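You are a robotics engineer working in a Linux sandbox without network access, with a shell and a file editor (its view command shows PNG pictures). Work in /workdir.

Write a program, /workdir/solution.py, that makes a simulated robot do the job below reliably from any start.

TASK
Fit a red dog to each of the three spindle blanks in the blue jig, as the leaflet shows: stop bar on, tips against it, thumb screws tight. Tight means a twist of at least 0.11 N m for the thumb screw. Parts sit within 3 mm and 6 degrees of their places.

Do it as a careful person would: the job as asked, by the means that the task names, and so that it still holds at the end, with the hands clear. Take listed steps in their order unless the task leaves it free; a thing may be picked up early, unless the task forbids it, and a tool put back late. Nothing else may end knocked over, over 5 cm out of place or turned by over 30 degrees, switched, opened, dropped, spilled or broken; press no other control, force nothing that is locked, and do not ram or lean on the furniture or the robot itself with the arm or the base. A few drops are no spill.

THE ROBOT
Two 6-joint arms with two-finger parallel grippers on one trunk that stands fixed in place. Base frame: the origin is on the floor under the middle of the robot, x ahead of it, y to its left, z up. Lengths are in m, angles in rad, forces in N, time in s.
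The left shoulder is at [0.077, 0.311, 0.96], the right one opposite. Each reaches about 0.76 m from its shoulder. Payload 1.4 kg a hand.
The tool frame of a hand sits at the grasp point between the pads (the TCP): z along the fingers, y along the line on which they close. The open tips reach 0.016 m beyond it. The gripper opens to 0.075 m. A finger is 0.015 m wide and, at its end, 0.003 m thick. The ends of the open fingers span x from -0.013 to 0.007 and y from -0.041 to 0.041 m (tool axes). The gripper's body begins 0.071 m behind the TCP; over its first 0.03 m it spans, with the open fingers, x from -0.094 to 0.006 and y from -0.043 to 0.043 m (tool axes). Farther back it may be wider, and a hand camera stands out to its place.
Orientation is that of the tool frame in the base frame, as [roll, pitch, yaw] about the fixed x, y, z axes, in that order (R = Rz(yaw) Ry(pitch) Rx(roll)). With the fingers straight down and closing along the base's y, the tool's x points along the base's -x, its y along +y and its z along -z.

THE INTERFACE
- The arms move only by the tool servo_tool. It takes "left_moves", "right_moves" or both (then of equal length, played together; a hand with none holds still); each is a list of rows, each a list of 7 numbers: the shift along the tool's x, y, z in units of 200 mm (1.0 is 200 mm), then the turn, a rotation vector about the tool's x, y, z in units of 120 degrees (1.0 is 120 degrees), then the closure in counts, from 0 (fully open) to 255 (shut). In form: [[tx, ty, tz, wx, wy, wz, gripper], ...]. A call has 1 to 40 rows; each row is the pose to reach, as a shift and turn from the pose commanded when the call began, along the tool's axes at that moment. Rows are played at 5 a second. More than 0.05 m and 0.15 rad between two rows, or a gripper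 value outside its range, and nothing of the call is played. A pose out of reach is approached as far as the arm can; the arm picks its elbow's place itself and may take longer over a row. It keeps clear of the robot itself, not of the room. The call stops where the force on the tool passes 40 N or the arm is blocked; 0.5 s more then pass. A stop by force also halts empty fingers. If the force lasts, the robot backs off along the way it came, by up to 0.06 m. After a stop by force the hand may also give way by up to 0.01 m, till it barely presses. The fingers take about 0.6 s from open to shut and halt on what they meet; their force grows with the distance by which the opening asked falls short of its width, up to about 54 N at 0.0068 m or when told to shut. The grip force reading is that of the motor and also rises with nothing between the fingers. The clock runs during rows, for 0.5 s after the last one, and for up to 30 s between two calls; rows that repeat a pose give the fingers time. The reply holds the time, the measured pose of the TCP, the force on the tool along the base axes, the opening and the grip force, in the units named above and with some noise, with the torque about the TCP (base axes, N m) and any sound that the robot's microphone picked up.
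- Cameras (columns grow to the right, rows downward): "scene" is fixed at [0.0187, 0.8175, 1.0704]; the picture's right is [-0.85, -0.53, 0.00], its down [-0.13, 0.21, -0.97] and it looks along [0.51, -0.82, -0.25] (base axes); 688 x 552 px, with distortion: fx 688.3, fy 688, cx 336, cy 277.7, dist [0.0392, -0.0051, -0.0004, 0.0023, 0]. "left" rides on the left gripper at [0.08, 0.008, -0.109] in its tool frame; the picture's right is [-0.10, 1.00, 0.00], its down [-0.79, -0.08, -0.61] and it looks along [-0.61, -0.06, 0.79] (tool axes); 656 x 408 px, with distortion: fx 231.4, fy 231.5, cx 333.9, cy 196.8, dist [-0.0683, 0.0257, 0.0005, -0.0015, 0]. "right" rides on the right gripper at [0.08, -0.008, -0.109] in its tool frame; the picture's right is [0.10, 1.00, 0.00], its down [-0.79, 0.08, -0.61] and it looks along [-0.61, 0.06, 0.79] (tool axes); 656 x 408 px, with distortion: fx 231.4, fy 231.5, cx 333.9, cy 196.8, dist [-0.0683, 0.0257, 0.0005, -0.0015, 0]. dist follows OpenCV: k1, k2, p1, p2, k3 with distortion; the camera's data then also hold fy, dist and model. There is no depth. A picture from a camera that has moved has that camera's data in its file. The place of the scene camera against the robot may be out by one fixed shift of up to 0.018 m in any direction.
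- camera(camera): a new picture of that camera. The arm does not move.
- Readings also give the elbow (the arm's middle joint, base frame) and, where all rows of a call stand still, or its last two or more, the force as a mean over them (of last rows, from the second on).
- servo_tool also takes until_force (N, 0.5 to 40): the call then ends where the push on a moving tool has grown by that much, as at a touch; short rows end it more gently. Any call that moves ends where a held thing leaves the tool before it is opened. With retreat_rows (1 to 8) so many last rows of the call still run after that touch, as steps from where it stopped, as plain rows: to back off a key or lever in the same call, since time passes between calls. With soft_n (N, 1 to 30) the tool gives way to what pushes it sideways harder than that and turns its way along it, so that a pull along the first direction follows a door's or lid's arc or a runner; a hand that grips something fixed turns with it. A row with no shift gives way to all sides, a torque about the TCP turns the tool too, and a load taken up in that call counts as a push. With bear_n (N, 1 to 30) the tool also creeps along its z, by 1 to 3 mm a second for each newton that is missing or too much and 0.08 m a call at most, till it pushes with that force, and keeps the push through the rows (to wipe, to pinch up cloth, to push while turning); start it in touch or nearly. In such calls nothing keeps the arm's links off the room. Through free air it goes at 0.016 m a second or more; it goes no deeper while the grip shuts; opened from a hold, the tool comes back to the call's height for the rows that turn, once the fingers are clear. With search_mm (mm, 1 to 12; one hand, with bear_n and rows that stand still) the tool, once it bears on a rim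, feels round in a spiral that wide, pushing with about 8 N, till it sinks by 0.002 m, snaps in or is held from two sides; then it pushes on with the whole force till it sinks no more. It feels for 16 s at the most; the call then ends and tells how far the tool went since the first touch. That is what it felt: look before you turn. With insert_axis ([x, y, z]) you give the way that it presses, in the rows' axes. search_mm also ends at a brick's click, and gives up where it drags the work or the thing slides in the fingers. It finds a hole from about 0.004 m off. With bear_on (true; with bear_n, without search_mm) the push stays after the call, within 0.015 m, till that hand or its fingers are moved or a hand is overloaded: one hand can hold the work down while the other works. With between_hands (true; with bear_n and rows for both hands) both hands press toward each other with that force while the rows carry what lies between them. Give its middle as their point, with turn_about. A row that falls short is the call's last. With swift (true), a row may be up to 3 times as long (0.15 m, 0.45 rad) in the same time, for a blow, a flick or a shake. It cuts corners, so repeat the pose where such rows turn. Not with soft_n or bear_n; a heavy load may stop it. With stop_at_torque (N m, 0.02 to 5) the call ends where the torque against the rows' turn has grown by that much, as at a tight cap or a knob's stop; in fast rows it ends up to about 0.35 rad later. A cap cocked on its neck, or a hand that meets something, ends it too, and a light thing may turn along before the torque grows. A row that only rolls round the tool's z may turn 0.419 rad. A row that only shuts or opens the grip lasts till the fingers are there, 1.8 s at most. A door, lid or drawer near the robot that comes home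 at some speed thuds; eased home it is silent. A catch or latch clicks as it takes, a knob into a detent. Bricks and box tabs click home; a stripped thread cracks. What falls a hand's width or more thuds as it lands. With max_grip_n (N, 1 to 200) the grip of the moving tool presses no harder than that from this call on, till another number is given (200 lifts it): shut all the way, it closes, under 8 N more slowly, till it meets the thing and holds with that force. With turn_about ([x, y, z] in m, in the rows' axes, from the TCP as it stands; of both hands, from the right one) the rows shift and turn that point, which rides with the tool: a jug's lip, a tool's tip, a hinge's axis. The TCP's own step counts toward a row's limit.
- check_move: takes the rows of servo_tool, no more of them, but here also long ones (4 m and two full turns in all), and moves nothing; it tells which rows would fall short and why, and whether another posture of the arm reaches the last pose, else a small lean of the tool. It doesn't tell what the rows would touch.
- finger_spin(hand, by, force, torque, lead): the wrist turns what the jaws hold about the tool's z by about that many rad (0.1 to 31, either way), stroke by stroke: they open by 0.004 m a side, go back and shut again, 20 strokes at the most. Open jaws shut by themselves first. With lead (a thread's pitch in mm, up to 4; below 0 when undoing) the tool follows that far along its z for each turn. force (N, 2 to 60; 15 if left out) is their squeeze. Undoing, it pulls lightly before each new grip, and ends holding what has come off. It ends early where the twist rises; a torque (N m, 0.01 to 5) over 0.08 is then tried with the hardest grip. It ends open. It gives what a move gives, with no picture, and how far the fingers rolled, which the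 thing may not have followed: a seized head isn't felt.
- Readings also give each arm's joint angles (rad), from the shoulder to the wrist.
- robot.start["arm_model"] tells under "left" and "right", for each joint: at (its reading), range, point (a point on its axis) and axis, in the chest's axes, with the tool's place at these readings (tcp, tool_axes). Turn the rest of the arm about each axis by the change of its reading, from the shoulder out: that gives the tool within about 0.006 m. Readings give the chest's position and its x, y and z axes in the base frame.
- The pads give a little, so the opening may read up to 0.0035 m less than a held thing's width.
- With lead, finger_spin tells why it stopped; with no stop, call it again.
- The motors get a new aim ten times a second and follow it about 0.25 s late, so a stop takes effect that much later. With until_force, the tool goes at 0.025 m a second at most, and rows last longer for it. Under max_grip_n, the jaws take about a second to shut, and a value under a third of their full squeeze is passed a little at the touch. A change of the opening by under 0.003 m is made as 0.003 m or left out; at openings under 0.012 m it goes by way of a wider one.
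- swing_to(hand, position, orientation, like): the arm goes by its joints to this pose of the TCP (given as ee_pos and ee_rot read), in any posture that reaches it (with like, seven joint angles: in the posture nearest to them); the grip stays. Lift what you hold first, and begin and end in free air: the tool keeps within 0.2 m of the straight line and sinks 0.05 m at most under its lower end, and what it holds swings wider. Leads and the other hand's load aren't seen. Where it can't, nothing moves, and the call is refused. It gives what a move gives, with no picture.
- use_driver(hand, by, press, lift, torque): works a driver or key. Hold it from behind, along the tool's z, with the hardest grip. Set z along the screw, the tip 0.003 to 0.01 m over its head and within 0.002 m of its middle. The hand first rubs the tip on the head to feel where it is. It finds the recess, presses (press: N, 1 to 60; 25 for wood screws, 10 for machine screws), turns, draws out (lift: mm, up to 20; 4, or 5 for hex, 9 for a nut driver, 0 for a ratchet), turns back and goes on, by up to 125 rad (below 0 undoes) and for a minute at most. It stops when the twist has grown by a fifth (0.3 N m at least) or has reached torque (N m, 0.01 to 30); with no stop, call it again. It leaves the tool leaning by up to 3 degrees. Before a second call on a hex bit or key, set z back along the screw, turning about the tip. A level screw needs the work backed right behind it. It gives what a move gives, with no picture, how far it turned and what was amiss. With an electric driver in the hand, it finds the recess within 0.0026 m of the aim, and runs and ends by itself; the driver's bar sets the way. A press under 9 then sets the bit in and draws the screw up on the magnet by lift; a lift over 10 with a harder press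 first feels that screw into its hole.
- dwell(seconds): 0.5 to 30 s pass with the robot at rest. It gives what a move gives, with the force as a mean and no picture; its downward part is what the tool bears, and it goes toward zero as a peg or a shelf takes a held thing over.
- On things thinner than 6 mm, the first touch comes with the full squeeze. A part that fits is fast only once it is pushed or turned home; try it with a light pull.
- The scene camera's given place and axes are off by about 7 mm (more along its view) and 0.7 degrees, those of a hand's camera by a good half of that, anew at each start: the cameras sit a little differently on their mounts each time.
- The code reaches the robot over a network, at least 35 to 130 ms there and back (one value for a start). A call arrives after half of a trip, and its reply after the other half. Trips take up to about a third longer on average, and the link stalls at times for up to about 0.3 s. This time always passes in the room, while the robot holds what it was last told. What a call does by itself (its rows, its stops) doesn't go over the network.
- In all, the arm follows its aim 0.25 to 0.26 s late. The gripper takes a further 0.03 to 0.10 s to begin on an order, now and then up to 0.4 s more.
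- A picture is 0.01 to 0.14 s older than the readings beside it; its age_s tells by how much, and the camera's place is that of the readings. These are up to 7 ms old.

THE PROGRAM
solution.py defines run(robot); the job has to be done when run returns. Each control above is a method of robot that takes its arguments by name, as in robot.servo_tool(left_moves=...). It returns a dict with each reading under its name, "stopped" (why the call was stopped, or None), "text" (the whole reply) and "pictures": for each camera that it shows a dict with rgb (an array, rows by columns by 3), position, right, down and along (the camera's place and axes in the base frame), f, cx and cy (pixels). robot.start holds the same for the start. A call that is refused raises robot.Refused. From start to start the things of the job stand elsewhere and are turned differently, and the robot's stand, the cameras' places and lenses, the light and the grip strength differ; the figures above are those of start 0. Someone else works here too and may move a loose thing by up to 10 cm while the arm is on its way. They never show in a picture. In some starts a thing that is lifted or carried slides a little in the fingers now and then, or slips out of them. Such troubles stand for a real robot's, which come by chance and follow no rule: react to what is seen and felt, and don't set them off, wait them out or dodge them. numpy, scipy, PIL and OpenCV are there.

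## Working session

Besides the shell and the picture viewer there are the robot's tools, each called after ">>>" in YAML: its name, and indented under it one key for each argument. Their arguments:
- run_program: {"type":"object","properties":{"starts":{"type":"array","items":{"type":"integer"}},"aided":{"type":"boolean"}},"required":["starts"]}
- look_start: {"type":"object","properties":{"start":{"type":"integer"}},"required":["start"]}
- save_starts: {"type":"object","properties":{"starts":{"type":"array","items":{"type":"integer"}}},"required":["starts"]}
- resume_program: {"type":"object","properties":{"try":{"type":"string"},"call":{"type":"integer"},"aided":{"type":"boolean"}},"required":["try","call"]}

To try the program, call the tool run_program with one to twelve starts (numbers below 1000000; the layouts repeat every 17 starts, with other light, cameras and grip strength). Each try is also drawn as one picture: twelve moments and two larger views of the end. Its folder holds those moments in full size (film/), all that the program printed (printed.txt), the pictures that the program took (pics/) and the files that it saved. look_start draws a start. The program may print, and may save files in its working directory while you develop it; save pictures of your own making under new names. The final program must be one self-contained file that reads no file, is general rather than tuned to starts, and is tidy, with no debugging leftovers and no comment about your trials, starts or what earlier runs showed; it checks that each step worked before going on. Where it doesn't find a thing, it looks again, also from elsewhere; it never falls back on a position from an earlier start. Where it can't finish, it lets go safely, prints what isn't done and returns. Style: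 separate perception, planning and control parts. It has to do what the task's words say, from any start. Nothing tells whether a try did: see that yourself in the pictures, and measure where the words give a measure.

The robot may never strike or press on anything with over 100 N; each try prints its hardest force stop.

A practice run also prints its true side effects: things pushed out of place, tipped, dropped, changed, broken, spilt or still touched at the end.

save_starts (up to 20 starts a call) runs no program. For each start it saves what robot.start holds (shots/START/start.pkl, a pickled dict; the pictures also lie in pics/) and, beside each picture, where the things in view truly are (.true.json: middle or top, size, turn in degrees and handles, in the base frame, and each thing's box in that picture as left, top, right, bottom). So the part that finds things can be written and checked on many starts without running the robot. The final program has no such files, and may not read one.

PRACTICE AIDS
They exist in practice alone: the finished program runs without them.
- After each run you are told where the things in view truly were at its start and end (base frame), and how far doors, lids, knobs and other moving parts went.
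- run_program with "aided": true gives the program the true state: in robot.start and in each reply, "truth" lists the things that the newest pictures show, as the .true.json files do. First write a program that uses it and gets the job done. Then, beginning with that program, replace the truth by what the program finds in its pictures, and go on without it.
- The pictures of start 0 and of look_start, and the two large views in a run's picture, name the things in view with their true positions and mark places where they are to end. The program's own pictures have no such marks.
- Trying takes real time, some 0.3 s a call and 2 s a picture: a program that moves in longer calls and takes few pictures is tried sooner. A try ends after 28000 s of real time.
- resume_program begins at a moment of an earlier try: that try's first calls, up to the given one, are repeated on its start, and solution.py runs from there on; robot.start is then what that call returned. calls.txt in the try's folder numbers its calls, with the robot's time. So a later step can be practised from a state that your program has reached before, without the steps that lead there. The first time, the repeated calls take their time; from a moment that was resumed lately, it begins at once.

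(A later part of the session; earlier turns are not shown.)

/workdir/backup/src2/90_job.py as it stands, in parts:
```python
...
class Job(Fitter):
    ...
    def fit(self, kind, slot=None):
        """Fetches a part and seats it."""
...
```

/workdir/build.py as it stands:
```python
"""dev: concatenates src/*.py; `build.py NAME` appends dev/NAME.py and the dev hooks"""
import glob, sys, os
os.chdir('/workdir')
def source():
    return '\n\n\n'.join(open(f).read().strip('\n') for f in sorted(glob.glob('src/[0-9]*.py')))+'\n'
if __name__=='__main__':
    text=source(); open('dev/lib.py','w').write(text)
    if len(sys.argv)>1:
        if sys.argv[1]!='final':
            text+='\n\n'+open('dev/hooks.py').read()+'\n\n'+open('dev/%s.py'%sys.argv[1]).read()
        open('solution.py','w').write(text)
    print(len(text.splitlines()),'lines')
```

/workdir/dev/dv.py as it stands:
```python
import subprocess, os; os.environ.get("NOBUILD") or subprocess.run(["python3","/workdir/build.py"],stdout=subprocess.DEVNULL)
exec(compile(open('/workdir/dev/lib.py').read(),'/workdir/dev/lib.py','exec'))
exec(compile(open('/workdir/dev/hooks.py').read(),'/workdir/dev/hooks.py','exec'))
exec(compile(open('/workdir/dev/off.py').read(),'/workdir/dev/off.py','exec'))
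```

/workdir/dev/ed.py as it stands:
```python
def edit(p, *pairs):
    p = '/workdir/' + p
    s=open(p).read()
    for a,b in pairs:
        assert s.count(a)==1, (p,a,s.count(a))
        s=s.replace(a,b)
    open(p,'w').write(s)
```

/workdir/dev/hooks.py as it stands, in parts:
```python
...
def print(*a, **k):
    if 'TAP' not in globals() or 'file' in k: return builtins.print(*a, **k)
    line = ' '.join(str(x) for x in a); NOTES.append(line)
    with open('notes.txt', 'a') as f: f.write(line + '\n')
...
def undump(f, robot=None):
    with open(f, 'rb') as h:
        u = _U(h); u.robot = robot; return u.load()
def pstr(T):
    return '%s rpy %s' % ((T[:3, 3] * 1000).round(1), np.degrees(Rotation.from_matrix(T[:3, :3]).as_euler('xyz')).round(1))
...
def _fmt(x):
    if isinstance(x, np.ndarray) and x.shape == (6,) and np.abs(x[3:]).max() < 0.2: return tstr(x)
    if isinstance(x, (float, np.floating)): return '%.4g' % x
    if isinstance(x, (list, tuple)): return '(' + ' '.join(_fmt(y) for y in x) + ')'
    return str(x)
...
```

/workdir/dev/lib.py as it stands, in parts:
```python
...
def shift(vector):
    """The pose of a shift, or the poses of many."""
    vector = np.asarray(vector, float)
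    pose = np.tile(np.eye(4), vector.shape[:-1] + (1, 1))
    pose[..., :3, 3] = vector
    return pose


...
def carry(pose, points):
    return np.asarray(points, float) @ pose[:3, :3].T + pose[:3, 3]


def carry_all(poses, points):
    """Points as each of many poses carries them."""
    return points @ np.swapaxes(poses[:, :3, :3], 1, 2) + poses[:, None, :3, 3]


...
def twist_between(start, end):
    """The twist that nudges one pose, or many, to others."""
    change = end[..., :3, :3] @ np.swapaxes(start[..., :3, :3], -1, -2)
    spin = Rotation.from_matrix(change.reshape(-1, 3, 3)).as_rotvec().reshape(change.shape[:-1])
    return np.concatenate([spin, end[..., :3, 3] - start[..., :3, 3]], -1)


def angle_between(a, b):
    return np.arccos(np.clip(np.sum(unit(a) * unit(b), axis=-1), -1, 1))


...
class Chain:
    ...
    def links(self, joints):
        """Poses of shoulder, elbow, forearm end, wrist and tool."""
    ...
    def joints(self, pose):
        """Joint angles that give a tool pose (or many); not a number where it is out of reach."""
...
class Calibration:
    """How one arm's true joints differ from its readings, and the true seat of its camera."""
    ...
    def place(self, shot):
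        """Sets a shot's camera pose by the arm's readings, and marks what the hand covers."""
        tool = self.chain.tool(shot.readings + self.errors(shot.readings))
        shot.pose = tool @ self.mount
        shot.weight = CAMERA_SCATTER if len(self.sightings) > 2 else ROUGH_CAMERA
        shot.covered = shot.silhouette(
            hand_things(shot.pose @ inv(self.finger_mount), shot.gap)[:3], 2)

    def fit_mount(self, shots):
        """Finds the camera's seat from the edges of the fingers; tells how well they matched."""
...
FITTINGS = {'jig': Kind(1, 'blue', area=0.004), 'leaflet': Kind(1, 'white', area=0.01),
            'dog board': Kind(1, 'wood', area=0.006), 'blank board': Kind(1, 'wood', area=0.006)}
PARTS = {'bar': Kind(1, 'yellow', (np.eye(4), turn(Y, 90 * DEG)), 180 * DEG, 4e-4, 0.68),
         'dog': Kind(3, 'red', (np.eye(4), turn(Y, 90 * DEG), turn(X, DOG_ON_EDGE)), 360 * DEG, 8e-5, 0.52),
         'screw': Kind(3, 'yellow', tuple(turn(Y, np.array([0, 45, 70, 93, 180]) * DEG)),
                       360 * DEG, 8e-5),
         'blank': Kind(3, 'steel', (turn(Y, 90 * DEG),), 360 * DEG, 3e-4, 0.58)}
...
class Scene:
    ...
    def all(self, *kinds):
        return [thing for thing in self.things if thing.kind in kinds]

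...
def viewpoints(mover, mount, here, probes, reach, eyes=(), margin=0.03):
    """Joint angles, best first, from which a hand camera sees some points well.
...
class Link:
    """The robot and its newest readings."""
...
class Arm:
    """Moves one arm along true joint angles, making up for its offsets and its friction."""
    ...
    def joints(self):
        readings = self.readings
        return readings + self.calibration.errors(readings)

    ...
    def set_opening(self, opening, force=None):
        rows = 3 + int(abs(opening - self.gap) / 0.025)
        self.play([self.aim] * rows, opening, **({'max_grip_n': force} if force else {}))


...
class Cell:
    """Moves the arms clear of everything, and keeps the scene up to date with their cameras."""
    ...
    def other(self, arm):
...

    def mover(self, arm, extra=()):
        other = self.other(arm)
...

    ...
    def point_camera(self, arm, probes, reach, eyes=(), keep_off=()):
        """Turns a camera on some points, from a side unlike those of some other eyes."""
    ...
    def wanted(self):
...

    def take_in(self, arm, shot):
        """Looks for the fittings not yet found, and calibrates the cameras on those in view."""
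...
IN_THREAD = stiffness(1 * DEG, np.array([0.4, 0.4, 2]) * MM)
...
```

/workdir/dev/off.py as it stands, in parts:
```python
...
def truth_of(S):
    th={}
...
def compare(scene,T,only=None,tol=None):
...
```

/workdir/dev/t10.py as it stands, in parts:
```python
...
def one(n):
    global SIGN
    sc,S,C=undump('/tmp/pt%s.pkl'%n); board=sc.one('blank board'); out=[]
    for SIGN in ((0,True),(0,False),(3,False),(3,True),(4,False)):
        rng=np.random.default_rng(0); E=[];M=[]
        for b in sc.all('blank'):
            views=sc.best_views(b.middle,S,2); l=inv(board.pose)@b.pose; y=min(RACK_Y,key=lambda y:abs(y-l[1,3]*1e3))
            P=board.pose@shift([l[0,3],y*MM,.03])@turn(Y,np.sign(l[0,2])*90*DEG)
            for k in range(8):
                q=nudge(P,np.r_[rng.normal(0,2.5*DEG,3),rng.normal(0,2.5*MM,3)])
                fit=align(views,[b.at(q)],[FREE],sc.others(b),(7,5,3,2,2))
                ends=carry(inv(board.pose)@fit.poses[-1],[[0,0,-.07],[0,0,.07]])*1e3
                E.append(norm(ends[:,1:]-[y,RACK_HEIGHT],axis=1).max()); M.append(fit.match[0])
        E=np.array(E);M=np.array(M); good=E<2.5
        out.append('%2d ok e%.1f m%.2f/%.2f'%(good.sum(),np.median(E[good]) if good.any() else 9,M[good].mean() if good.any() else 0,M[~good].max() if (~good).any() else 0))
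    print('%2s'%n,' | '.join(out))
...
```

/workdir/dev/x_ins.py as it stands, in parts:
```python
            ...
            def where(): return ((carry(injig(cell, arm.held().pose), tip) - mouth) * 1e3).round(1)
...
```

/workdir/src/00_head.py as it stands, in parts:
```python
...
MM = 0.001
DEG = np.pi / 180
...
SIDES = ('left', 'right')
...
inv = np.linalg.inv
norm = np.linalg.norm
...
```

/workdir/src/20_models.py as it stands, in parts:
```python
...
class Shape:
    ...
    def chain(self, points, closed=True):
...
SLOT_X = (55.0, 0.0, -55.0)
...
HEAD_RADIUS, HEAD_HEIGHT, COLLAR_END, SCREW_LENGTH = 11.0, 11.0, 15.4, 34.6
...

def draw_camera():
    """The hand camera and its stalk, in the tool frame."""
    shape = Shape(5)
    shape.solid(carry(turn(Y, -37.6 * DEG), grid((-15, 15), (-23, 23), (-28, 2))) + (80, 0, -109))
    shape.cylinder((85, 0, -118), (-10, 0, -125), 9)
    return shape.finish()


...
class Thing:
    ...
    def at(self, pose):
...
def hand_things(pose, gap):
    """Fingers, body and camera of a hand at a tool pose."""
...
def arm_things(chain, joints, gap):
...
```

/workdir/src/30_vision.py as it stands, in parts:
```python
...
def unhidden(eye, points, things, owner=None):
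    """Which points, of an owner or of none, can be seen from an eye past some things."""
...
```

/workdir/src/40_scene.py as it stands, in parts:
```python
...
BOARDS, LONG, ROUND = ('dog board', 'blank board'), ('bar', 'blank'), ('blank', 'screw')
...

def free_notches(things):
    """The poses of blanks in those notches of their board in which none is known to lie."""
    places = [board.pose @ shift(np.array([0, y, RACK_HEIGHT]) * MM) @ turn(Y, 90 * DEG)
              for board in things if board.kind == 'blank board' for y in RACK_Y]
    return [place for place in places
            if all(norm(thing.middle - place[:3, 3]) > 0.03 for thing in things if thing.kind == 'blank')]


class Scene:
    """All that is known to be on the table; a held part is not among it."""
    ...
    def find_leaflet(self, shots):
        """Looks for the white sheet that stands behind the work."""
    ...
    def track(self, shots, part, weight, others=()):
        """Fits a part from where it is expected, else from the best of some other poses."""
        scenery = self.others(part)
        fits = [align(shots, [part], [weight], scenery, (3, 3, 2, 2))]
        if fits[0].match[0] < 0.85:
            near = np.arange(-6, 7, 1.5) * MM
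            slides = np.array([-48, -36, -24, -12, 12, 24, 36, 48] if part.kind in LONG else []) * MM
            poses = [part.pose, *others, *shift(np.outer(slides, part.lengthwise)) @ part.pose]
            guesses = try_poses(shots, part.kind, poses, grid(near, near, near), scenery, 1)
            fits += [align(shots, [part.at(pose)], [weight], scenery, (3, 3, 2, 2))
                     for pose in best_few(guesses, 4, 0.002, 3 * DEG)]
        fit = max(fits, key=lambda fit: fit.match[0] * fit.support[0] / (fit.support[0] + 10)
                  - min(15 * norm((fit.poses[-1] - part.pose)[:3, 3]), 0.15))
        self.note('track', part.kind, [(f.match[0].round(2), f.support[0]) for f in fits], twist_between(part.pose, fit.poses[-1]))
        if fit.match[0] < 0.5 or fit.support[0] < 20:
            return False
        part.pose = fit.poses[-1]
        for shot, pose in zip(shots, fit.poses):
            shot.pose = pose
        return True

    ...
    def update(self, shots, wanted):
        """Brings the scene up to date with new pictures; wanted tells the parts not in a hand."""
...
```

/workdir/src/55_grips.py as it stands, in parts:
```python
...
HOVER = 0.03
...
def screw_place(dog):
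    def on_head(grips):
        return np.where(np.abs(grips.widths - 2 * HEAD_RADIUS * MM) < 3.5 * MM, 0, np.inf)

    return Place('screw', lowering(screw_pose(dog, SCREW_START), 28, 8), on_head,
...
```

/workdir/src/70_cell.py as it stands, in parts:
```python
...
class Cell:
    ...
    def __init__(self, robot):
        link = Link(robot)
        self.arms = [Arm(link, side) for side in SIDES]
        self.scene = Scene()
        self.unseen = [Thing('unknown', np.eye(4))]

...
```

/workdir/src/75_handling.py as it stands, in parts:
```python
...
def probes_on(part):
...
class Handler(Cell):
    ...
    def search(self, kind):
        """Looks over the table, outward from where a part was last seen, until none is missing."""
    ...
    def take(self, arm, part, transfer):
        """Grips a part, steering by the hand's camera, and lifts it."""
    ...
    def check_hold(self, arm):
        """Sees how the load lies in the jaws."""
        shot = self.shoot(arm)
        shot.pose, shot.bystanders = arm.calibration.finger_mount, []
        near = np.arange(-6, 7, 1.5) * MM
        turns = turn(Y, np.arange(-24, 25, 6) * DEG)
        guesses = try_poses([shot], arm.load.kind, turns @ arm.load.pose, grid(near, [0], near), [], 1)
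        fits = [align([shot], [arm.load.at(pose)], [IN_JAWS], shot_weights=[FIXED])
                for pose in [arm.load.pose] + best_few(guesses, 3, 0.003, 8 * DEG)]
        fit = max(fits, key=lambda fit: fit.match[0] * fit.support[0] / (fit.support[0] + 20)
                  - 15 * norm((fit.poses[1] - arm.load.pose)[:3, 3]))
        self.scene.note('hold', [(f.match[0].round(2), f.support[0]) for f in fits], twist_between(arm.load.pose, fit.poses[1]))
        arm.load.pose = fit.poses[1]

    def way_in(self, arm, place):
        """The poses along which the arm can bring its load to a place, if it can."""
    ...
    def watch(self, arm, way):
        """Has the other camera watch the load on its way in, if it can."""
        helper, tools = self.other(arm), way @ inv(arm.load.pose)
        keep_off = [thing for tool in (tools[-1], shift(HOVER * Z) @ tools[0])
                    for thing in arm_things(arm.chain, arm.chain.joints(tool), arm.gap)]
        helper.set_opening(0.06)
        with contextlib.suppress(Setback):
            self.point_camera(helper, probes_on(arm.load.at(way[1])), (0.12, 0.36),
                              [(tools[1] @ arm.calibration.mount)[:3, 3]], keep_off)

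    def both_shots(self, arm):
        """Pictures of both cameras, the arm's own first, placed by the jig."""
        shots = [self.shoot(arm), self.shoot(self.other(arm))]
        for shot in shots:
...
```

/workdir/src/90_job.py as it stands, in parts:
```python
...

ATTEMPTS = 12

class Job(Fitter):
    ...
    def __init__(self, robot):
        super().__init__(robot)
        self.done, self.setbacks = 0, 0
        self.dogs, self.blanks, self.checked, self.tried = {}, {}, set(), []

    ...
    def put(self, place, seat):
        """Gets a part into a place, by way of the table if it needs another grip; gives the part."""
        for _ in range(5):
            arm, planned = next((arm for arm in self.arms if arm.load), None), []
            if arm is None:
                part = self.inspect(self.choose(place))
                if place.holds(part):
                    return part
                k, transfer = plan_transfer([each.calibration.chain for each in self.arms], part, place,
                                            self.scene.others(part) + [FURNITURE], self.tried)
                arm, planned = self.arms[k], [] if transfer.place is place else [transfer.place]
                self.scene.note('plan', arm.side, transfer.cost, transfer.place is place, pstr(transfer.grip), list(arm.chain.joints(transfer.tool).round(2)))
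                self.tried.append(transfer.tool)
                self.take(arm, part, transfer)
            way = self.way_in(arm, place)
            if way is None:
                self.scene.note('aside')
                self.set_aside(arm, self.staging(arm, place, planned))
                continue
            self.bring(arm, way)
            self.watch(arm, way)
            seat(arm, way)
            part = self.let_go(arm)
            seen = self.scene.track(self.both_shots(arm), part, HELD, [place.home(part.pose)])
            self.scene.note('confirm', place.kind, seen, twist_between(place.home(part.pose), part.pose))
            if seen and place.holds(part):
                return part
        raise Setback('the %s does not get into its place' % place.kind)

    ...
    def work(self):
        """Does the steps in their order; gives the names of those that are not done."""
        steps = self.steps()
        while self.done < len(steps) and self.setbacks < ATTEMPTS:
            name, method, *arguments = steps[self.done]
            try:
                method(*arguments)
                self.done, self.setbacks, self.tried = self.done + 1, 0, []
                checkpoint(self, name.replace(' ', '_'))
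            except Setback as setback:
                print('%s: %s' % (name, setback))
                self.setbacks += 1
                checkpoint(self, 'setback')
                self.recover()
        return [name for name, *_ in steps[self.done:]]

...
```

View /tmp/b.png

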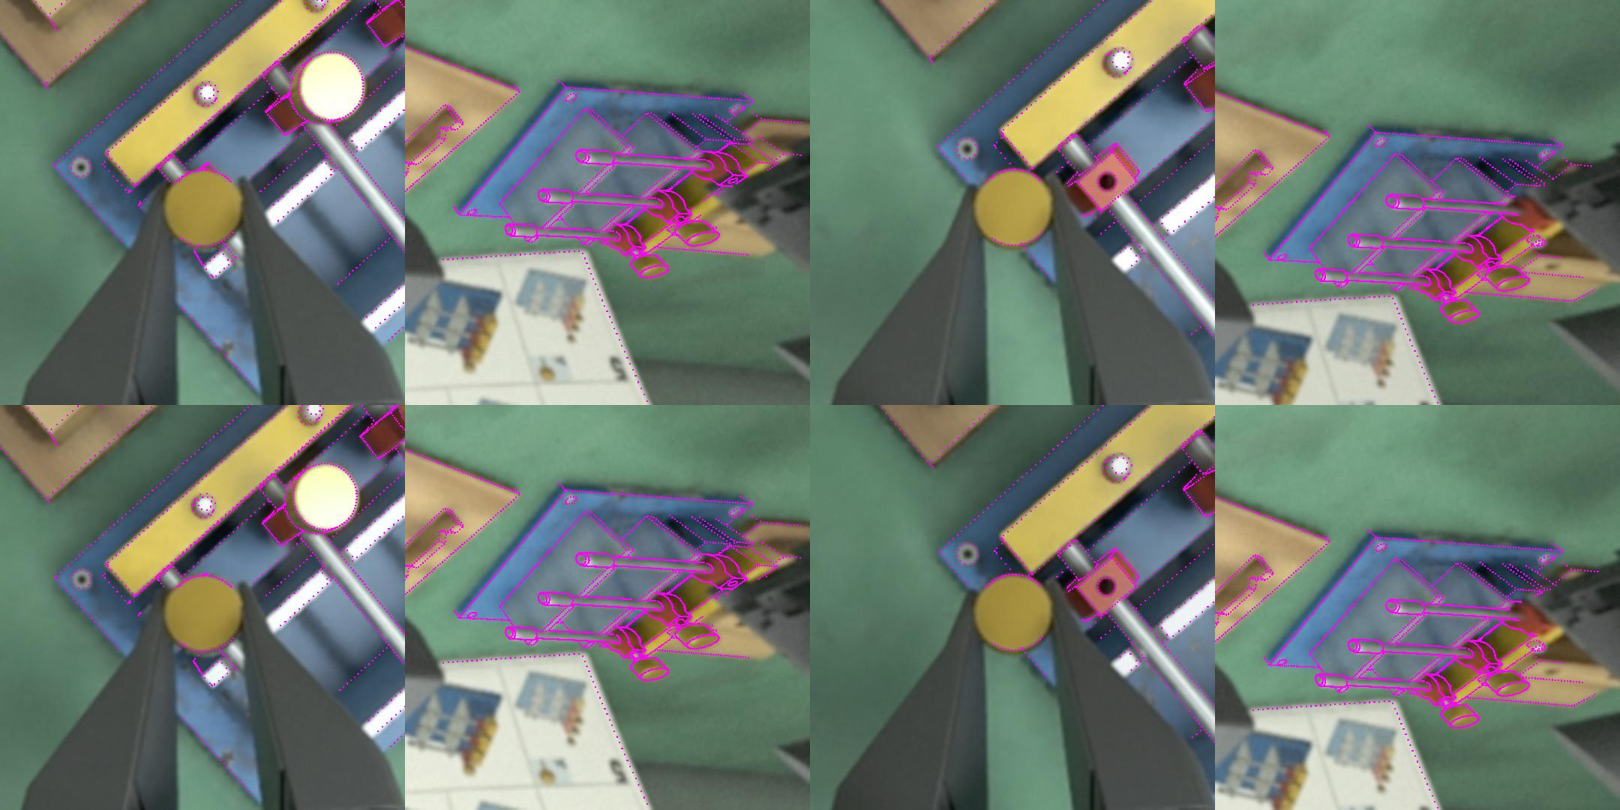

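View /tmp/a.png

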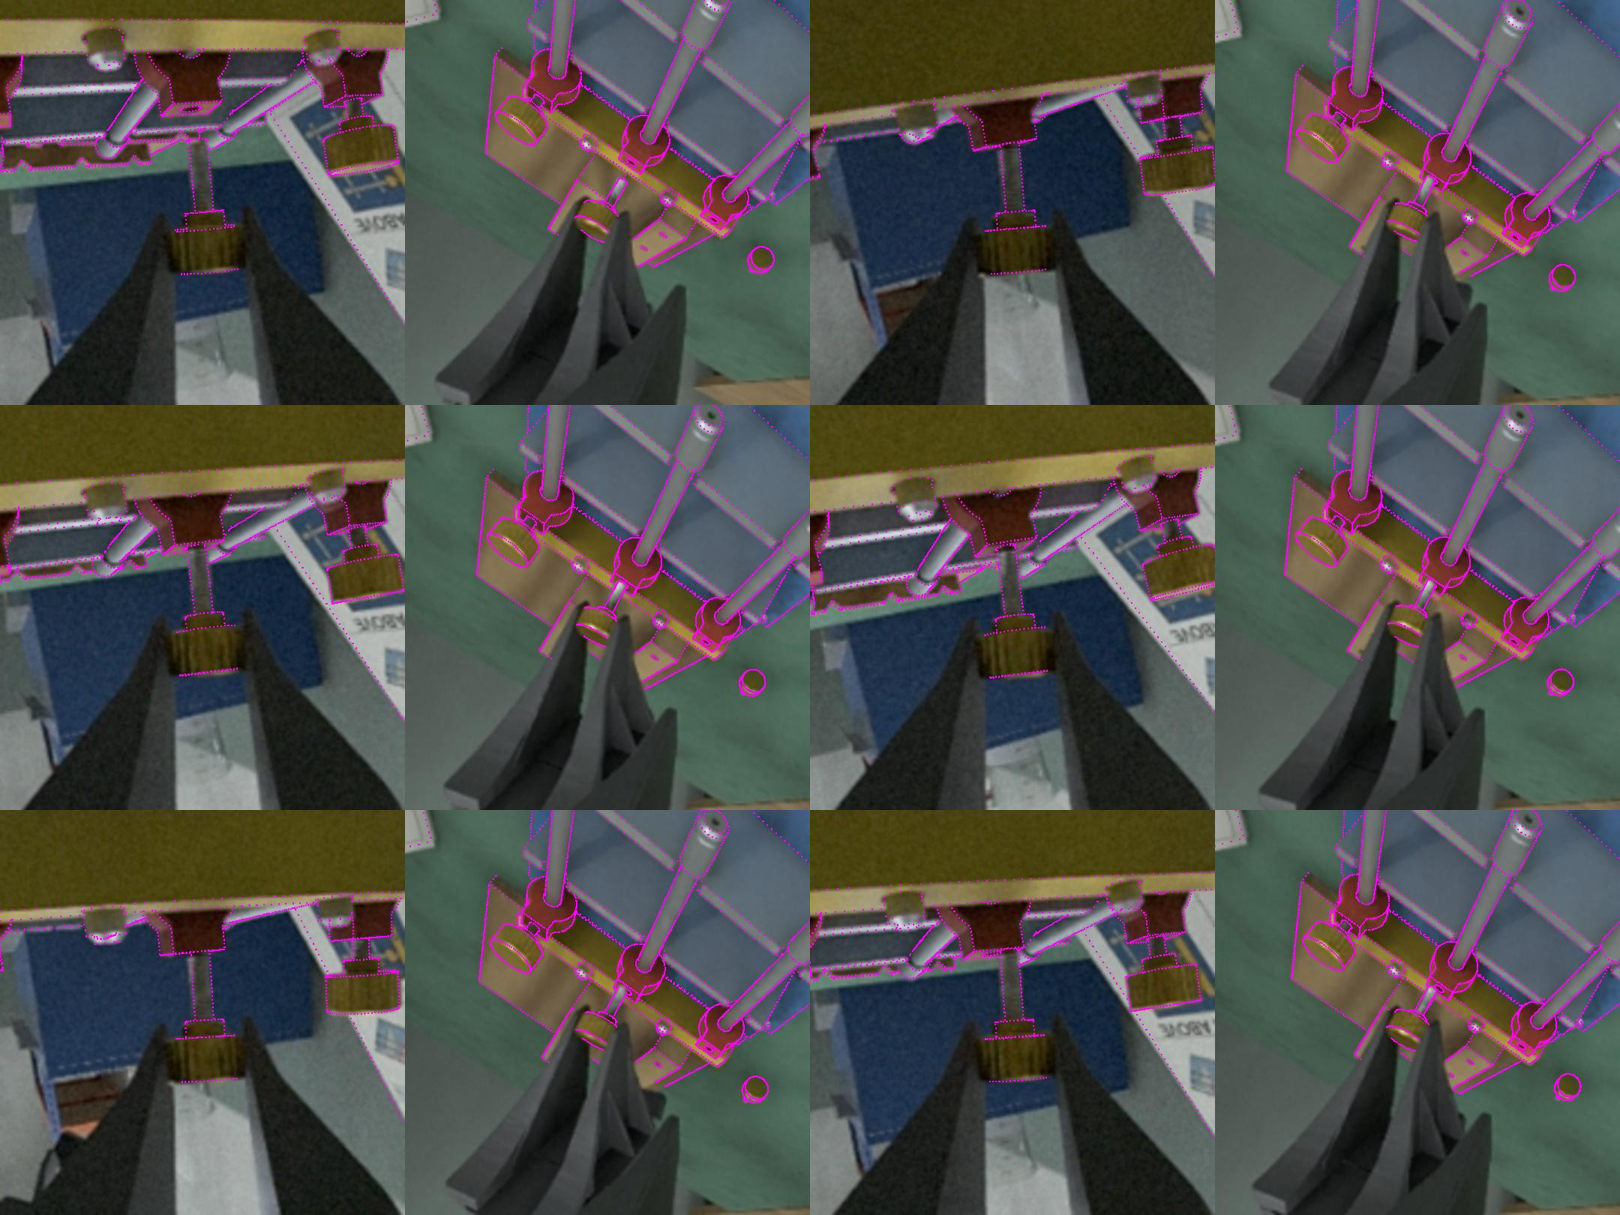

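```bash
cd /workdir; cat > /tmp/st.py <<'E'
exec(open('/workdir/dev/dv.py').read())
import glob,re
for r in sorted(glob.glob('runs/034_*'))+sorted(glob.glob('runs/033_*')):
    f=r+'/notes.txt' if os.path.exists(r+'/notes.txt') else r+'/printed.txt'
    L=open(f).read().split('\n'); on=False
    for l in L:
        if 'near_blank' in l: on=True
        if not on: continue
        w=l.split()
        if len(w)>2 and w[1]=='plan':
            rpy=np.array(re.search(r'rpy \[(.*?)\]',l).group(1).split(),float); p=np.array(re.search(r'\[(.*?)\]',l).group(1).split(),float)
            G=shift(p*MM); G[:3,:3]=Rotation.from_euler('xyz',rpy,degrees=True).as_matrix()
            eye=carry(G,[0.08,0,-0.109]); plan='%s %s %s cost %s direct %s tilt %.0f sight %.0f'%(r[-7:],w[0],w[2],w[3],w[4],np.degrees(angle_between(-G[:3,2],Z)),np.degrees(angle_between(eye,Z)))
            print(); print(plan,end=' ')
        if len(w)>2 and w[1]=='hold': print('hold',re.search(r'rot \[(.*?)\]',l).group(1).split()[1],end=' ')
        if len(w)>2 and w[1]=='tip': print(np.array(re.search(r'\[(.*?)\]',l).group(1).split(),float).round(1),end=' ')
        if len(w)>1 and w[1]=='aside': print('aside',end=' ')
E
python3 /tmp/st.py | cut -c1-230
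```

```text
start10 #420 left cost 2.304 direct True tilt 30 sight 4 hold 0.02 [ 0.1  0.7 -9.1] 
start10 #605 left cost 4.145 direct True tilt 24 sight 9 
start10 #635 left cost 4.432 direct False tilt 48 sight 15 hold 18.09 aside 
start10 #667 left cost 0.9061 direct True tilt 54 sight 88 hold -4.1 [ 1.5  0.4 -0.9] [ 0.7  0.4 -0.2] [ 0.5 -1.  -0.1] [ 2.3  0.3 -0.7] [3.2 4.6 0.3] hold -2.67 hold 0.04 [-0.4 -2.1 -0.6] [ 0.2 -2.  -3.8] 
start10 #904 right cost 1.402 direct True tilt 48 sight 15 hold 9.38 aside 
start10 #938 left cost 0.8693 direct True tilt 54 sight 88 hold 3.36 aside 
start10 #970 left cost 0.8246 direct True tilt 54 sight 88 hold -0.28 aside 
start10 #1002 left cost 1.3 direct True tilt 66 sight 32 hold 1.11 [ 0.4  1.  -6.9] 
_start4 #394 right cost 4.303 direct True tilt 48 sight 15 hold 12.23 aside 
_start4 #427 right cost 1.137 direct True tilt 54 sight 88 hold -5.08 aside 
_start4 #459 right cost 0.8792 direct True tilt 66 sight 100 hold 3.91 aside 
_start4 #491 right cost 2.055 direct True tilt 48 sight 14 hold 20.3 aside 
_start4 #523 right cost 1.256 direct True tilt 36 sight 70 hold -0.27 
_start4 #563 right cost 2.37 direct False tilt 126 sight 102 hold -0.36 aside 
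_start4 #596 left cost 2.938 direct True tilt 66 sight 100 
_start4 #635 right cost 1.135 direct True tilt 66 sight 100 hold 0.52 [ 2.8 -2.7 -6. ] 
_start4 #822 left cost 0.6163 direct True tilt 60 sight 94 hold -2.96 [1.7 2.2 0.8] [ 0.3  0.2 -6.8] 
_start4 #1008 left cost 1.33 direct True tilt 60 sight 26 hold -1.29 [-0.2  0.9 -0.9] 
_start6 #411 left cost 2.625 direct True tilt 66 sight 100 hold 1.75 aside 
_start6 #443 left cost 0.5723 direct True tilt 60 sight 94 hold -1.64 [ 1.4 -4.3  1.5] [ 2.3 -1.6  1. ] [-1.3 -0.5 -3.2] 
_start6 #663 left cost 1.168 direct True tilt 66 sight 100 hold 0.85 [ 0.   0.  -0.3] [-0.4  0.3 -6.5] 
_start6 #823 left cost 2.678 direct False tilt 78 sight 51 hold 0.34 aside 
_start6 #855 left cost 0.7979 direct True tilt 54 sight 88 hold -5.63 [-0.3  0.2 -6.4] 
_start7 #387 left cost 4.508 direct False tilt 78 sight 51 hold -20.2 aside 
_start7 #419 left cost 0.7331 direct True tilt 54 sight 88 hold -2.85 aside 
_start7 #451 left cost 0.6787 direct True tilt 66 sight 101 hold 2.73 [ 0.3  0.  -6.8] 
_start7 #695 left cost 2.392 direct False tilt 138 sight 173 
_start7 #726 left cost 2.401 direct False tilt 132 sight 167 hold 5.32 aside 
_start7 #759 right cost 0.6468 direct True tilt 54 sight 88 hold -0.48 [-0.   2.   0.2] [ 2.4 -1.8  0. ] [-0.2 -1.3 -4.1] 
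_start7 #945 left cost 2.394 direct True tilt 54 sight 21 hold -1.04 aside 
_start7 #977 left cost 0.707 direct True tilt 36 sight 70 hold -1.47 [ 1.6 -2.  -5.4] 
_start9 #526 left cost 0.9277 direct True tilt 60 sight 94 hold -1.77 [-1.   0.1 -2.2] 
_start9 #706 left cost 1.203 direct True tilt 54 sight 20 hold 5.47 [-0.6 -0.7 -6.3] 
_start9 #866 left cost 1.451 direct True tilt 66 sight 32 hold 0.62 aside 
_start9 #898 left cost 0.4114 direct True tilt 36 sight 70 hold -3.55 aside 
_start9 #930 left cost 0.52 direct True tilt 42 sight 8 hold 12.77 [-26.7  13.  -20. ] [-26.7  13.3 -19.4] [-20.6  -2.2 -19.4] [-21.3  20.4 -14. ] [-24.9  10.8 -17.7] hold -8.29 hold 0.93 aside 
_start9 #1009 left cost 0.6899 direct True tilt 54 sight 88 hold -1.26 aside 
_start9 #1041 left cost 0.5261 direct True tilt 60 sight 26 hold 0.64 [-1.5 -1.2 -3.4] 
_start1 #400 left cost 4.358 direct False tilt 78 sight 51 hold -1.02 aside 
_start1 #432 left cost 0.746 direct True tilt 54 sight 88 hold -4.86 [ 1.  -0.8 -6.2] 
_start1 #657 right cost 1.742 direct True tilt 42 sight 8 
_start1 #697 left cost 1.293 direct True tilt 48 sight 81 hold 2.5 aside 
_start1 #719 left cost 0.8314 direct True tilt 54 sight 88 hold -1.61 [-0.7 -0.8 -3.9] 
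_start1 #905 left cost 1.239 direct True tilt 60 sight 26 hold -0.72 [ 0.7  1.9 -0.6] [-2.4 -0.8 -7.1] 
_start2 #524 left cost 0.8236 direct False tilt 84 sight 117 
_start2 #573 left cost 2.359 direct False tilt 126 sight 102 hold 0.07 aside 
_start2 #605 left cost 0.8221 direct True tilt 60 sight 94 hold -1.16 [ 0.7  0.5 -0.6] [-1.3  0.8 -3.6] 
_start2 #816 left cost 1.71 direct True tilt 66 sight 100 aside 
_start2 #873 right cost 1.394 direct True tilt 66 sight 99 hold -7.42 [-0.3 -0.1 -4.4] 
_start3 #372 right cost 0.7389 direct True tilt 60 sight 94 hold -2.47 [1.  3.5 1. ] [ 0.2  1.9 -1.9] [-1.4 -1.2 -3.8] 
_start3 #580 left cost 3.724 direct False tilt 78 sight 51 hold -0.65 aside 
_start3 #612 left cost 0.8863 direct True tilt 54 sight 88 hold 0.34 [ 0.9 -4.3 -5.5] [ 1.7 -5.2 -5.7] [-1.3  1.8 -0.4] [ 1.4 -1.7  1.3] [0.8 5.3 1. ] hold 0.17 hold -0.03 aside 
_start3 #694 left cost 1.062 direct True tilt 54 sight 20 hold -5.72 [-1.6  0.4 -0.5] [-0.7  2.1 -6. ] 
_start3 #867 left cost 1.067 direct True tilt 66 sight 32 hold -4.45 aside 
_start3 #889 left cost 0.2463 direct True tilt 36 sight 71 hold 0.27 [-0.8 -0.8 -6.6] 
```

```bash
cd /workdir; cat > /tmp/vw.py <<'E'
exec(open('/workdir/dev/dv.py').read())
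import glob
def test(f,slot):
    job=undump(f); arm=[a for a in job.arms if a.load][0]; helper=job.other(arm); place=screw_place(job.dogs[slot])
    way=job.way_in(arm,place)
    res=[]
    def pc(s,h,probes,reach,eyes=(),keep_off=()):
        h.trim=np.eye(4)
        for j in viewpoints(s.mover(h,keep_off),h.calibration.mount,h.joints,probes,reach,eyes)[:3]:
            cam=h.chain.tool(j)@h.calibration.mount; eye=cam[:3,3]
            tool=way[1]@inv(arm.load.pose); shank=carry(way[1],np.outer(np.linspace(-29,-10,20),Z)*MM)
            occ=hand_things(tool,arm.gap)+s.scene.things
            print(f[-28:],'eye rel',((eye-shank[0])*1e3).round(),'d %.0f'%(norm(eye-shank[0])*1e3),'shank seen %.2f'%unhidden(eye,shank,occ).mean())
    Cell.point_camera=pc; Arm.set_opening=lambda *a,**k:None
    job.watch(arm,way)
test('runs/034_start9/ck_992_setback.pkl',SLOT_X[2])
test('runs/034_start10/ck_731_setback.pkl',SLOT_X[1])
E
python3 /tmp/vw.py
python3 - <<'E'
exec(open('/workdir/dev/ed.py').read())
edit('src/75_handling.py',
("""        helper, tools = self.other(arm), way @ inv(arm.load.pose)
        keep_off = [thing for tool in (tools[-1], shift(HOVER * Z) @ tools[0])
                    for thing in arm_things(arm.chain, arm.chain.joints(tool), arm.gap)]
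        helper.set_opening(0.06)
        with contextlib.suppress(Setback):
            self.point_camera(helper, probes_on(arm.load.at(way[1])), (0.12, 0.36),
                              [(tools[1] @ arm.calibration.mount)[:3, 3]], keep_off)
""","""        helper, tools = self.other(arm), way @ inv(arm.load.pose)
        keep_off = [thing for tool in (tools[1], shift(HOVER * Z) @ tools[0])
                    for thing in arm_things(arm.chain, arm.chain.joints(tool), arm.gap)]
        probes = probes_on(arm.load.at(way[1]))
        far_out = np.argsort(-norm(probes - tools[1, :3, 3], axis=1))[:len(probes) // (
            3 if arm.load.kind == 'screw' else 1)]
        helper.set_opening(0.06)
        with contextlib.suppress(Setback):
            self.point_camera(helper, probes[far_out], (0.12, 0.36),
                              [(tools[1] @ arm.calibration.mount)[:3, 3]], keep_off)
"""))
E
python3 /tmp/vw.py
```

```text
4_start10/ck_731_setback.pkl eye rel [ -15. -286.  141.] d 319 shank seen 1.00
4_start10/ck_731_setback.pkl eye rel [ -49. -278.  175.] d 332 shank seen 1.00
4_start10/ck_731_setback.pkl eye rel [ -62. -293.  169.] d 343 shank seen 1.00
4_start10/ck_731_setback.pkl eye rel [-142. -232.  156.] d 313 shank seen 1.00
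4_start10/ck_731_setback.pkl eye rel [ -13. -290.  133.] d 320 shank seen 1.00
4_start10/ck_731_setback.pkl eye rel [ -47. -282.  167.] d 331 shank seen 1.00
```

```bash
cd /workdir; cat > /tmp/vw2.py <<'E'
exec(open('/workdir/dev/dv.py').read())
job=undump('runs/034_start9/ck_992_setback.pkl'); arm=[a for a in job.arms if a.load][0]; helper=job.other(arm); place=screw_place(job.dogs[SLOT_X[2]])
print(pstr(arm.pose),pstr(arm.load.pose),pstr(helper.pose))
way=job.way_in(arm,place); print(way is None)
tools=way@inv(arm.load.pose); print(pstr(tools[1]), tools[1,:3,2], arm.chain.joints(tools))
for l in arm.chain.links(arm.chain.joints(tools[1])): print(l[:3,3])
print(arm.chain.joints(shift(HOVER*Z)@tools[0]))
E
python3 /tmp/vw2.py; grep -n "^#95[0-9]\|^#96[0]" runs/034_start9/notes.txt; sed -n '948,958p' runs/034_start9/calls.txt | cut -c1-150
```

```text
[451.4 148.3 841.2] rpy [-179.7  -30.5   59.9] [-1.  -0.5 15. ] rpy [-176.5   30.7 -174.2] [ 255.6 -439.4 1001.2] rpy [-179.7   -0.2  179.6]
False
[476.7 134.7 859. ] rpy [-179.4  -30.9   58.9] [ 0.26  0.45 -0.86] [[ 0.65  0.82  1.3   1.11  2.1  -1.44]
 [ 0.65  0.85  1.33  1.05  2.1  -1.44]
 [ 0.65  0.86  1.34  1.03  2.1  -1.44]]
[0.08 0.29 0.96]
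[0.23 0.17 1.14]
[0.42 0.02 1.05]
[0.41 0.03 0.98]
[0.48 0.13 0.86]
[ 0.65  0.79  1.23  1.21  2.1  -1.44]
223:#950 hold ((0.9 29) (0.96 71) (0.97 67) (0.98 42)) rot [ 0.72 12.77  0.51] mm [-1.03 -0.28  3.99]
224:#959 tip miss [-26.7   13.01 -19.97] [-0.94  0.35  0.  ] (0.66 0.71 1.66 0.79 2.08 -1.52)
948 1785.1 s servo_tool
949 1787.1 s servo_tool
950 1787.2 s camera
951 1791.9 s servo_tool
952 1793.1 s servo_tool
953 1795.4 s servo_tool
954 1795.5 s camera
955 1795.6 s camera
956 1798.0 s servo_tool
957 1800.2 s servo_tool
958 1800.3 s camera
```

```bash
cd /workdir; python3 - <<'E'
exec(open('/workdir/dev/ed.py').read())
edit('src/75_handling.py',
("""        probes = probes_on(arm.load.at(way[1]))
        far_out = np.argsort(-norm(probes - tools[1, :3, 3], axis=1))[:len(probes) // (
            3 if arm.load.kind == 'screw' else 1)]
        helper.set_opening(0.06)
        with contextlib.suppress(Setback):
            self.point_camera(helper, probes[far_out], (0.12, 0.36),
                              [(tools[1] @ arm.calibration.mount)[:3, 3]], keep_off)
""","""        probes = probes_on(arm.load.at(way[1]))
        if arm.load.kind == 'screw':
            probes = probes[probes[:, 2] < way[1, 2, 3] - HEAD_HEIGHT * MM]
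        helper.set_opening(0.06)
        for reach in ((0.12, 0.36), (0.3, 0.48)):
            with contextlib.suppress(Setback):
                return self.point_camera(helper, probes, reach,
                                         [(tools[1] @ arm.calibration.mount)[:3, 3]], keep_off)
"""),
("""        fit = max(fits, key=lambda fit: fit.match[0] * fit.support[0] / (fit.support[0] + 20)
                  - 15 * norm((fit.poses[1] - arm.load.pose)[:3, 3]))
""","""        fit = likeliest(fits, arm.load.pose)
"""))
edit('src/40_scene.py',
("""        fit = max(fits, key=lambda fit: fit.match[0] * fit.support[0] / (fit.support[0] + 10)
                  - min(15 * norm((fit.poses[-1] - part.pose)[:3, 3]), 0.15))
""","""        fit = likeliest(fits, part.pose)
"""),
("""def free_notches(things):""","""def likeliest(fits, expected):
    \"\"\"The best of some fits of a part; one that lies off the expected pose has to match better.\"\"\"
    def merit(fit):
        jump = twist_between(expected, fit.poses[-1])
        doubt = min(15 * norm(jump[3:]) + 0.4 * norm(jump[:3]), 0.16)
        return fit.match[0] * fit.support[0] / (fit.support[0] + 6) - doubt

    return max(fits, key=merit)


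def free_notches(things):"""))
edit('src/55_grips.py',
("""        return np.where(np.abs(grips.widths - 2 * HEAD_RADIUS * MM) < 3.5 * MM, 0, np.inf)
""","""        \"\"\"A grip on the head, and if possible one in which the head does not hide the shank.\"\"\"
        hidden = angle_between(carry_all(grips.poses, CAMERA_SEAT[None] * MM)[:, 0], Z) < 24 * DEG
        return np.where(np.abs(grips.widths - 2 * HEAD_RADIUS * MM) < 3.5 * MM, 1.5 * hidden, np.inf)
"""))
edit('src/20_models.py',
("""def draw_camera():
""","""CAMERA_SEAT = np.array([80, 0, -109])


def draw_camera():
"""),
("(-28, 2))) + (80, 0, -109))","(-28, 2))) + CAMERA_SEAT)"))
edit('src/90_job.py',
("""            way = self.way_in(arm, place)
            if way is None:
""","""                self.fumbles = 0
            way = self.way_in(arm, place) if self.fumbles < 2 else None
            self.fumbles += 1
            if way is None:
"""),
("self.done, self.setbacks = 0, 0","self.done, self.setbacks, self.fumbles = 0, 0, 0"),
("""                self.tried.append(transfer.tool)
                self.take(arm, part, transfer)
                self.fumbles = 0
""","""                self.tried, self.fumbles = self.tried + [transfer.tool], 0
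                self.take(arm, part, transfer)
"""),
("ATTEMPTS = 12","ATTEMPTS, TIME_LIMIT = 15, 4500"),
("while self.done < len(steps) and self.setbacks < ATTEMPTS:","while self.done < len(steps) and self.setbacks < ATTEMPTS and self.link.reply['clock'] < TIME_LIMIT:"))
edit('src/70_cell.py',("""        link = Link(robot)
        self.arms = [Arm(link, side) for side in SIDES]
""","""        self.link = Link(robot)
        self.arms = [Arm(self.link, side) for side in SIDES]
"""))
E
sed -i 's/print(f\[-28:\]/h.found=1; print(f[-28:]/; s/^    Cell.point_camera=pc/    def pc2(s,h,*a):\n        h.found=0; pc(s,h,*a)\n        if not h.found: raise Setback()\n    Cell.point_camera=pc2/' /tmp/vw.py; python3 /tmp/vw.py
cat > /tmp/trk.py <<'E'
exec(open('/workdir/dev/dv.py').read())
import glob,sys
old=likeliest
def lk(fits,expected):
    a=old(fits,expected); b=max(fits, key=lambda fit: fit.match[0] * fit.support[0] / (fit.support[0] + 10)- 10 * norm((fit.poses[-1] - expected)[:3, 3]))
    d=twist_between(a.poses[-1],b.poses[-1])
    if norm(d[3:])>1*MM or norm(d[:3])>2*DEG: print(NAME,'new',_fmt([a.match[0],a.support[0],twist_between(expected,a.poses[-1])]),'old',_fmt([b.match[0],b.support[0],twist_between(expected,b.poses[-1])]),flush=True)
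    return a
likeliest=lk
for r in sys.argv[1:]:
    for f in sorted(glob.glob(r+'/tr_*.pkl'),key=lambda f:int(f.split('tr_')[1][:-4])):
        s,shots,part,a,k=undump(f)
        if part.kind in LONG or np.allclose(a[0],IN_THREAD): continue
        NAME='%s %s %s %d'%(r[-7:],f.split('/')[-1],part.kind,len(shots))
        ok=s.track(shots,part,*a,**k)
        if not ok: print(NAME,'LOST')
E
NOBUILD=1 python3 /tmp/trk.py runs/034_start10 runs/034_start7 runs/034_start4 > /tmp/l1.txt & sleep 2; NOBUILD=1 python3 /tmp/trk.py runs/034_start9 runs/034_start6 runs/034_start8 > /tmp/l2.txt; wait; cat /tmp/l1.txt /tmp/l2.txt | cut -c1-230
```

```text
34_start9/ck_992_setback.pkl eye rel [ -51. -397.  180.] d 439 shank seen 1.00
34_start9/ck_992_setback.pkl eye rel [ -37. -413.  167.] d 447 shank seen 1.00
34_start9/ck_992_setback.pkl eye rel [ -72. -405.  178.] d 448 shank seen 0.85
4_start10/ck_731_setback.pkl eye rel [-144. -228.  147.] d 307 shank seen 1.00
4_start10/ck_731_setback.pkl eye rel [-193. -187.  141.] d 304 shank seen 0.95
4_start10/ck_731_setback.pkl eye rel [ -15. -286.  125.] d 313 shank seen 1.00
start10 tr_423.pkl screw 1 new (0.7429 70 rot [ 0.01 -0.15  0.06] mm [-0.3  -0.47  0.02]) old (0.84 75 rot [0.15 0.47 0.32] mm [ 6.5  -1.29 -4.26])
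start10 tr_694.pkl screw 2 new (0.7824 216 rot [0.08 0.04 0.01] mm [ 0.23  1.82 -0.13]) old (0.8044 225 rot [8.44 3.73 0.7 ] mm [ 0.83  1.69 -0.69])
start10 tr_702.pkl screw 2 new (0.7511 233 rot [-1.05 -1.21 -0.03] mm [ 0.02 -1.12  0.17]) old (0.7714 245 rot [-6.97 -1.97 -0.74] mm [-0.18  0.91  0.2 ])
start10 tr_744.pkl screw 2 new (0.7739 230 rot [-0.27 -0.17 -0.01] mm [ 0.25  0.08 -0.  ]) old (0.819 221 rot [5.69 1.35 0.5 ] mm [ 0.11  1.1  -1.2 ])
start10 tr_973.pkl screw 1 new (0.7822 202 rot [ 0.36 -0.37 -0.99] mm [ 0.52 -0.43 -0.41]) old (0.8267 202 rot [ 0.58 -0.57 -0.48] mm [-0.03 -0.05 -4.75])
start10 tr_1031.pkl screw 2 new (0.7403 77 rot [-0.18  0.39 -0.04] mm [ 0.57  0.3  -0.93]) old (0.7703 74 rot [-2.46  2.94 -0.41] mm [ 0.81  0.52 -1.54])
_start4 tr_568.pkl screw 1 new (0.8158 190 rot [0.34 0.99 0.03] mm [ 0.4   0.05 -0.52]) old (0.8377 191 rot [0.35 0.94 0.03] mm [ 0.11  2.07 -1.1 ])
_start4 tr_845.pkl screw 2 new (0.7554 233 rot [ 0.59 -0.41  0.09] mm [-0.46 -0.2  -0.02]) old (0.7671 219 rot [4.34 0.81 0.29] mm [-0.21 -0.39 -0.36])
_start9 tr_266.pkl dog 1 new (0.835 206 rot [0.54 0.41 0.22] mm [-0.03  0.27 -0.3 ]) old (0.9425 174 rot [ 0.85 -0.37  1.14] mm [ 5.7   0.02 -4.98])
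_start9 tr_979.pkl screw 2 new (0.6869 99 rot [-0.61  0.21 -0.13] mm [-0.07  0.45 -0.46]) old (0.7606 71 rot [12.72 -8.67  1.75] mm [0.75 1.79 2.9 ])
_start9 tr_991.pkl screw 2 new (0.8857 35 rot [-10.16   6.48  -0.05] mm [-0.78 -1.23 -6.79]) old (0.84 50 rot [-12.81   8.01  -0.06] mm [-0.87 -1.24 -7.39])
_start6 tr_470.pkl screw 2 new (0.7378 225 rot [-0.64  0.05 -0.06] mm [ 0.16 -0.8   0.79]) old (0.7523 218 rot [5.66 2.99 0.15] mm [-0.33 -0.15 -0.39])
_start6 tr_668.pkl screw 1 new (0.6816 201 rot [-0.29 -0.31  0.06] mm [ 0.19  0.26 -0.61]) old (0.74 200 rot [ 0.51  0.56 -0.02] mm [ 1.06  0.07 -5.02])
```

```bash
cd /workdir; ls /tmp/pt*.pkl; cat > /tmp/sv.py <<'E'
exec(open('/workdir/dev/dv.py').read())
import sys,resource
for n in sys.argv[1:]:
    t=time.process_time()
    old,shots,cals=undump('/tmp/pt%s.pkl'%n); cals=list(cals.values()) if isinstance(cals,dict) else cals
    cell=Cell.__new__(Cell); cell.scene=Scene(); cell.scene.note=lambda *a:None
    cell.arms=[types.SimpleNamespace(side=c.side,calibration=Calibration(c.side,c.given_mount),load=None) for c in cals]
    for arm in cell.arms:
        own=[s for s in shots if s.side==arm.side]
        arm.calibration.fit_mount(own[:3])
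        for s in own: cell.take_in(arm,s)
    for s in shots: cell.arms[SIDES.index(s.side)].calibration.place(s)
    t1=time.process_time()
    cell.scene.find_leaflet(shots); cell.scene.update(shots,cell.wanted())
    T=truth_of(shots)
    print(n,len(shots),{k:len(cell.scene.all(k)) for k in list(FITTINGS)+list(PARTS)},compare(cell.scene,T,tol=4) if T else '', 'cpu %.0f+%.0f'%(t1-t,time.process_time()-t1),'MB',resource.getrusage(0).ru_maxrss//1024,flush=True)
E
python3 build.py; NOBUILD=1 timeout 560 python3 /tmp/sv.py 0 2 5 8 12 > /tmp/l1.txt 2>&1 & NOBUILD=1 timeout 560 python3 /tmp/sv.py 16 7 10 14 15 > /tmp/l2.txt 2>&1; wait; cat /tmp/l1.txt /tmp/l2.txt | cut -c1-330
```

```text
/tmp/pt0.pkl
/tmp/pt1.pkl
/tmp/pt10.pkl
/tmp/pt12.pkl
/tmp/pt14.pkl
/tmp/pt15.pkl
/tmp/pt16.pkl
/tmp/pt2.pkl
/tmp/pt4.pkl
/tmp/pt5.pkl
/tmp/pt7.pkl
/tmp/pt8.pkl
2806 lines
0 18 {'jig': 1, 'leaflet': 1, 'dog board': 1, 'blank board': 1, 'bar': 1, 'dog': 3, 'screw': 3, 'blank': 3} ['dog [0.1 0.5 0.3] yaw 178.4 tilt 1/0', 'dog [0.2 0.4 0.3] yaw 178.5 tilt 1/0'] cpu 25+43 MB 218
2 18 {'jig': 1, 'leaflet': 1, 'dog board': 1, 'blank board': 1, 'bar': 1, 'dog': 3, 'screw': 3, 'blank': 3} ['dog [-0.9  0.5  0.1] yaw -179.6 tilt 0/0', 'screw [  0.2   0.1 -22.7] yaw 0.0 tilt 1/180'] cpu 25+33 MB 246
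5 18 {'jig': 1, 'leaflet': 1, 'dog board': 1, 'blank board': 1, 'bar': 1, 'dog': 3, 'screw': 2, 'blank': 3} ['leaflet [ 1.4  3.9 -0.5] yaw 0.1 tilt 0/0', 'dog [0.1 1.4 0.9] yaw -178.4 tilt 2/0', 'dog [ 0.1 -0.7  0.4] yaw -179.7 tilt 1/0'] cpu 25+29 MB 246
8 18 {'jig': 1, 'leaflet': 1, 'dog board': 1, 'blank board': 1, 'bar': 1, 'dog': 3, 'screw': 3, 'blank': 3} ['leaflet [ 4.2  1.7 -0.5] yaw 0.5 tilt 0/0', 'dog [0.4 0.8 0.1] yaw -179.4 tilt 0/0'] cpu 24+33 MB 249
12 18 {'jig': 1, 'leaflet': 1, 'dog board': 1, 'blank board': 1, 'bar': 1, 'dog': 3, 'screw': 3, 'blank': 3} ['dog [0.1 0.3 0.6] yaw -179.4 tilt 1/0'] cpu 24+34 MB 250
16 18 {'jig': 1, 'leaflet': 1, 'dog board': 1, 'blank board': 1, 'bar': 1, 'dog': 3, 'screw': 3, 'blank': 3} ['leaflet [ 3.1  4.5 -0.5] yaw -0.1 tilt 0/0', 'dog [-0.3  0.6  0.2] yaw -178.6 tilt 0/0', 'dog [0.1 0.8 0.3] yaw -179.4 tilt 1/0', 'dog [-1.2  0.5  0.4] yaw 179.9 tilt 1/0'] cpu 25+32 MB 223
7 18 {'jig': 1, 'leaflet': 1, 'dog board': 1, 'blank board': 1, 'bar': 1, 'dog': 3, 'screw': 3, 'blank': 3} [] cpu 25+31 MB 245
10 18 {'jig': 1, 'leaflet': 1, 'dog board': 1, 'blank board': 1, 'bar': 1, 'dog': 3, 'screw': 3, 'blank': 3} ['blank [ 0.9  3.6 -2.4] yaw 0.0 tilt 90/90'] cpu 22+29 MB 245
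14 18 {'jig': 1, 'leaflet': 1, 'dog board': 1, 'blank board': 1, 'bar': 1, 'dog': 3, 'screw': 3, 'blank': 3} ['leaflet [ 4.3 -1.9 -0.5] yaw 0.3 tilt 0/0', 'dog [-0.2  1.   0.7] yaw 179.0 tilt 1/0', 'dog [-0.2 -0.3  0.7] yaw -179.6 tilt 1/0'] cpu 24+32 MB 259
15 18 {'jig': 1, 'leaflet': 1, 'dog board': 1, 'blank board': 1, 'bar': 1, 'dog': 3, 'screw': 3, 'blank': 3} ['leaflet [ 3.3  4.5 -0.5] yaw 0.2 tilt 0/0', 'dog [-0.6 -0.1  0.4] yaw 179.8 tilt 1/0'] cpu 26+32 MB 259
```

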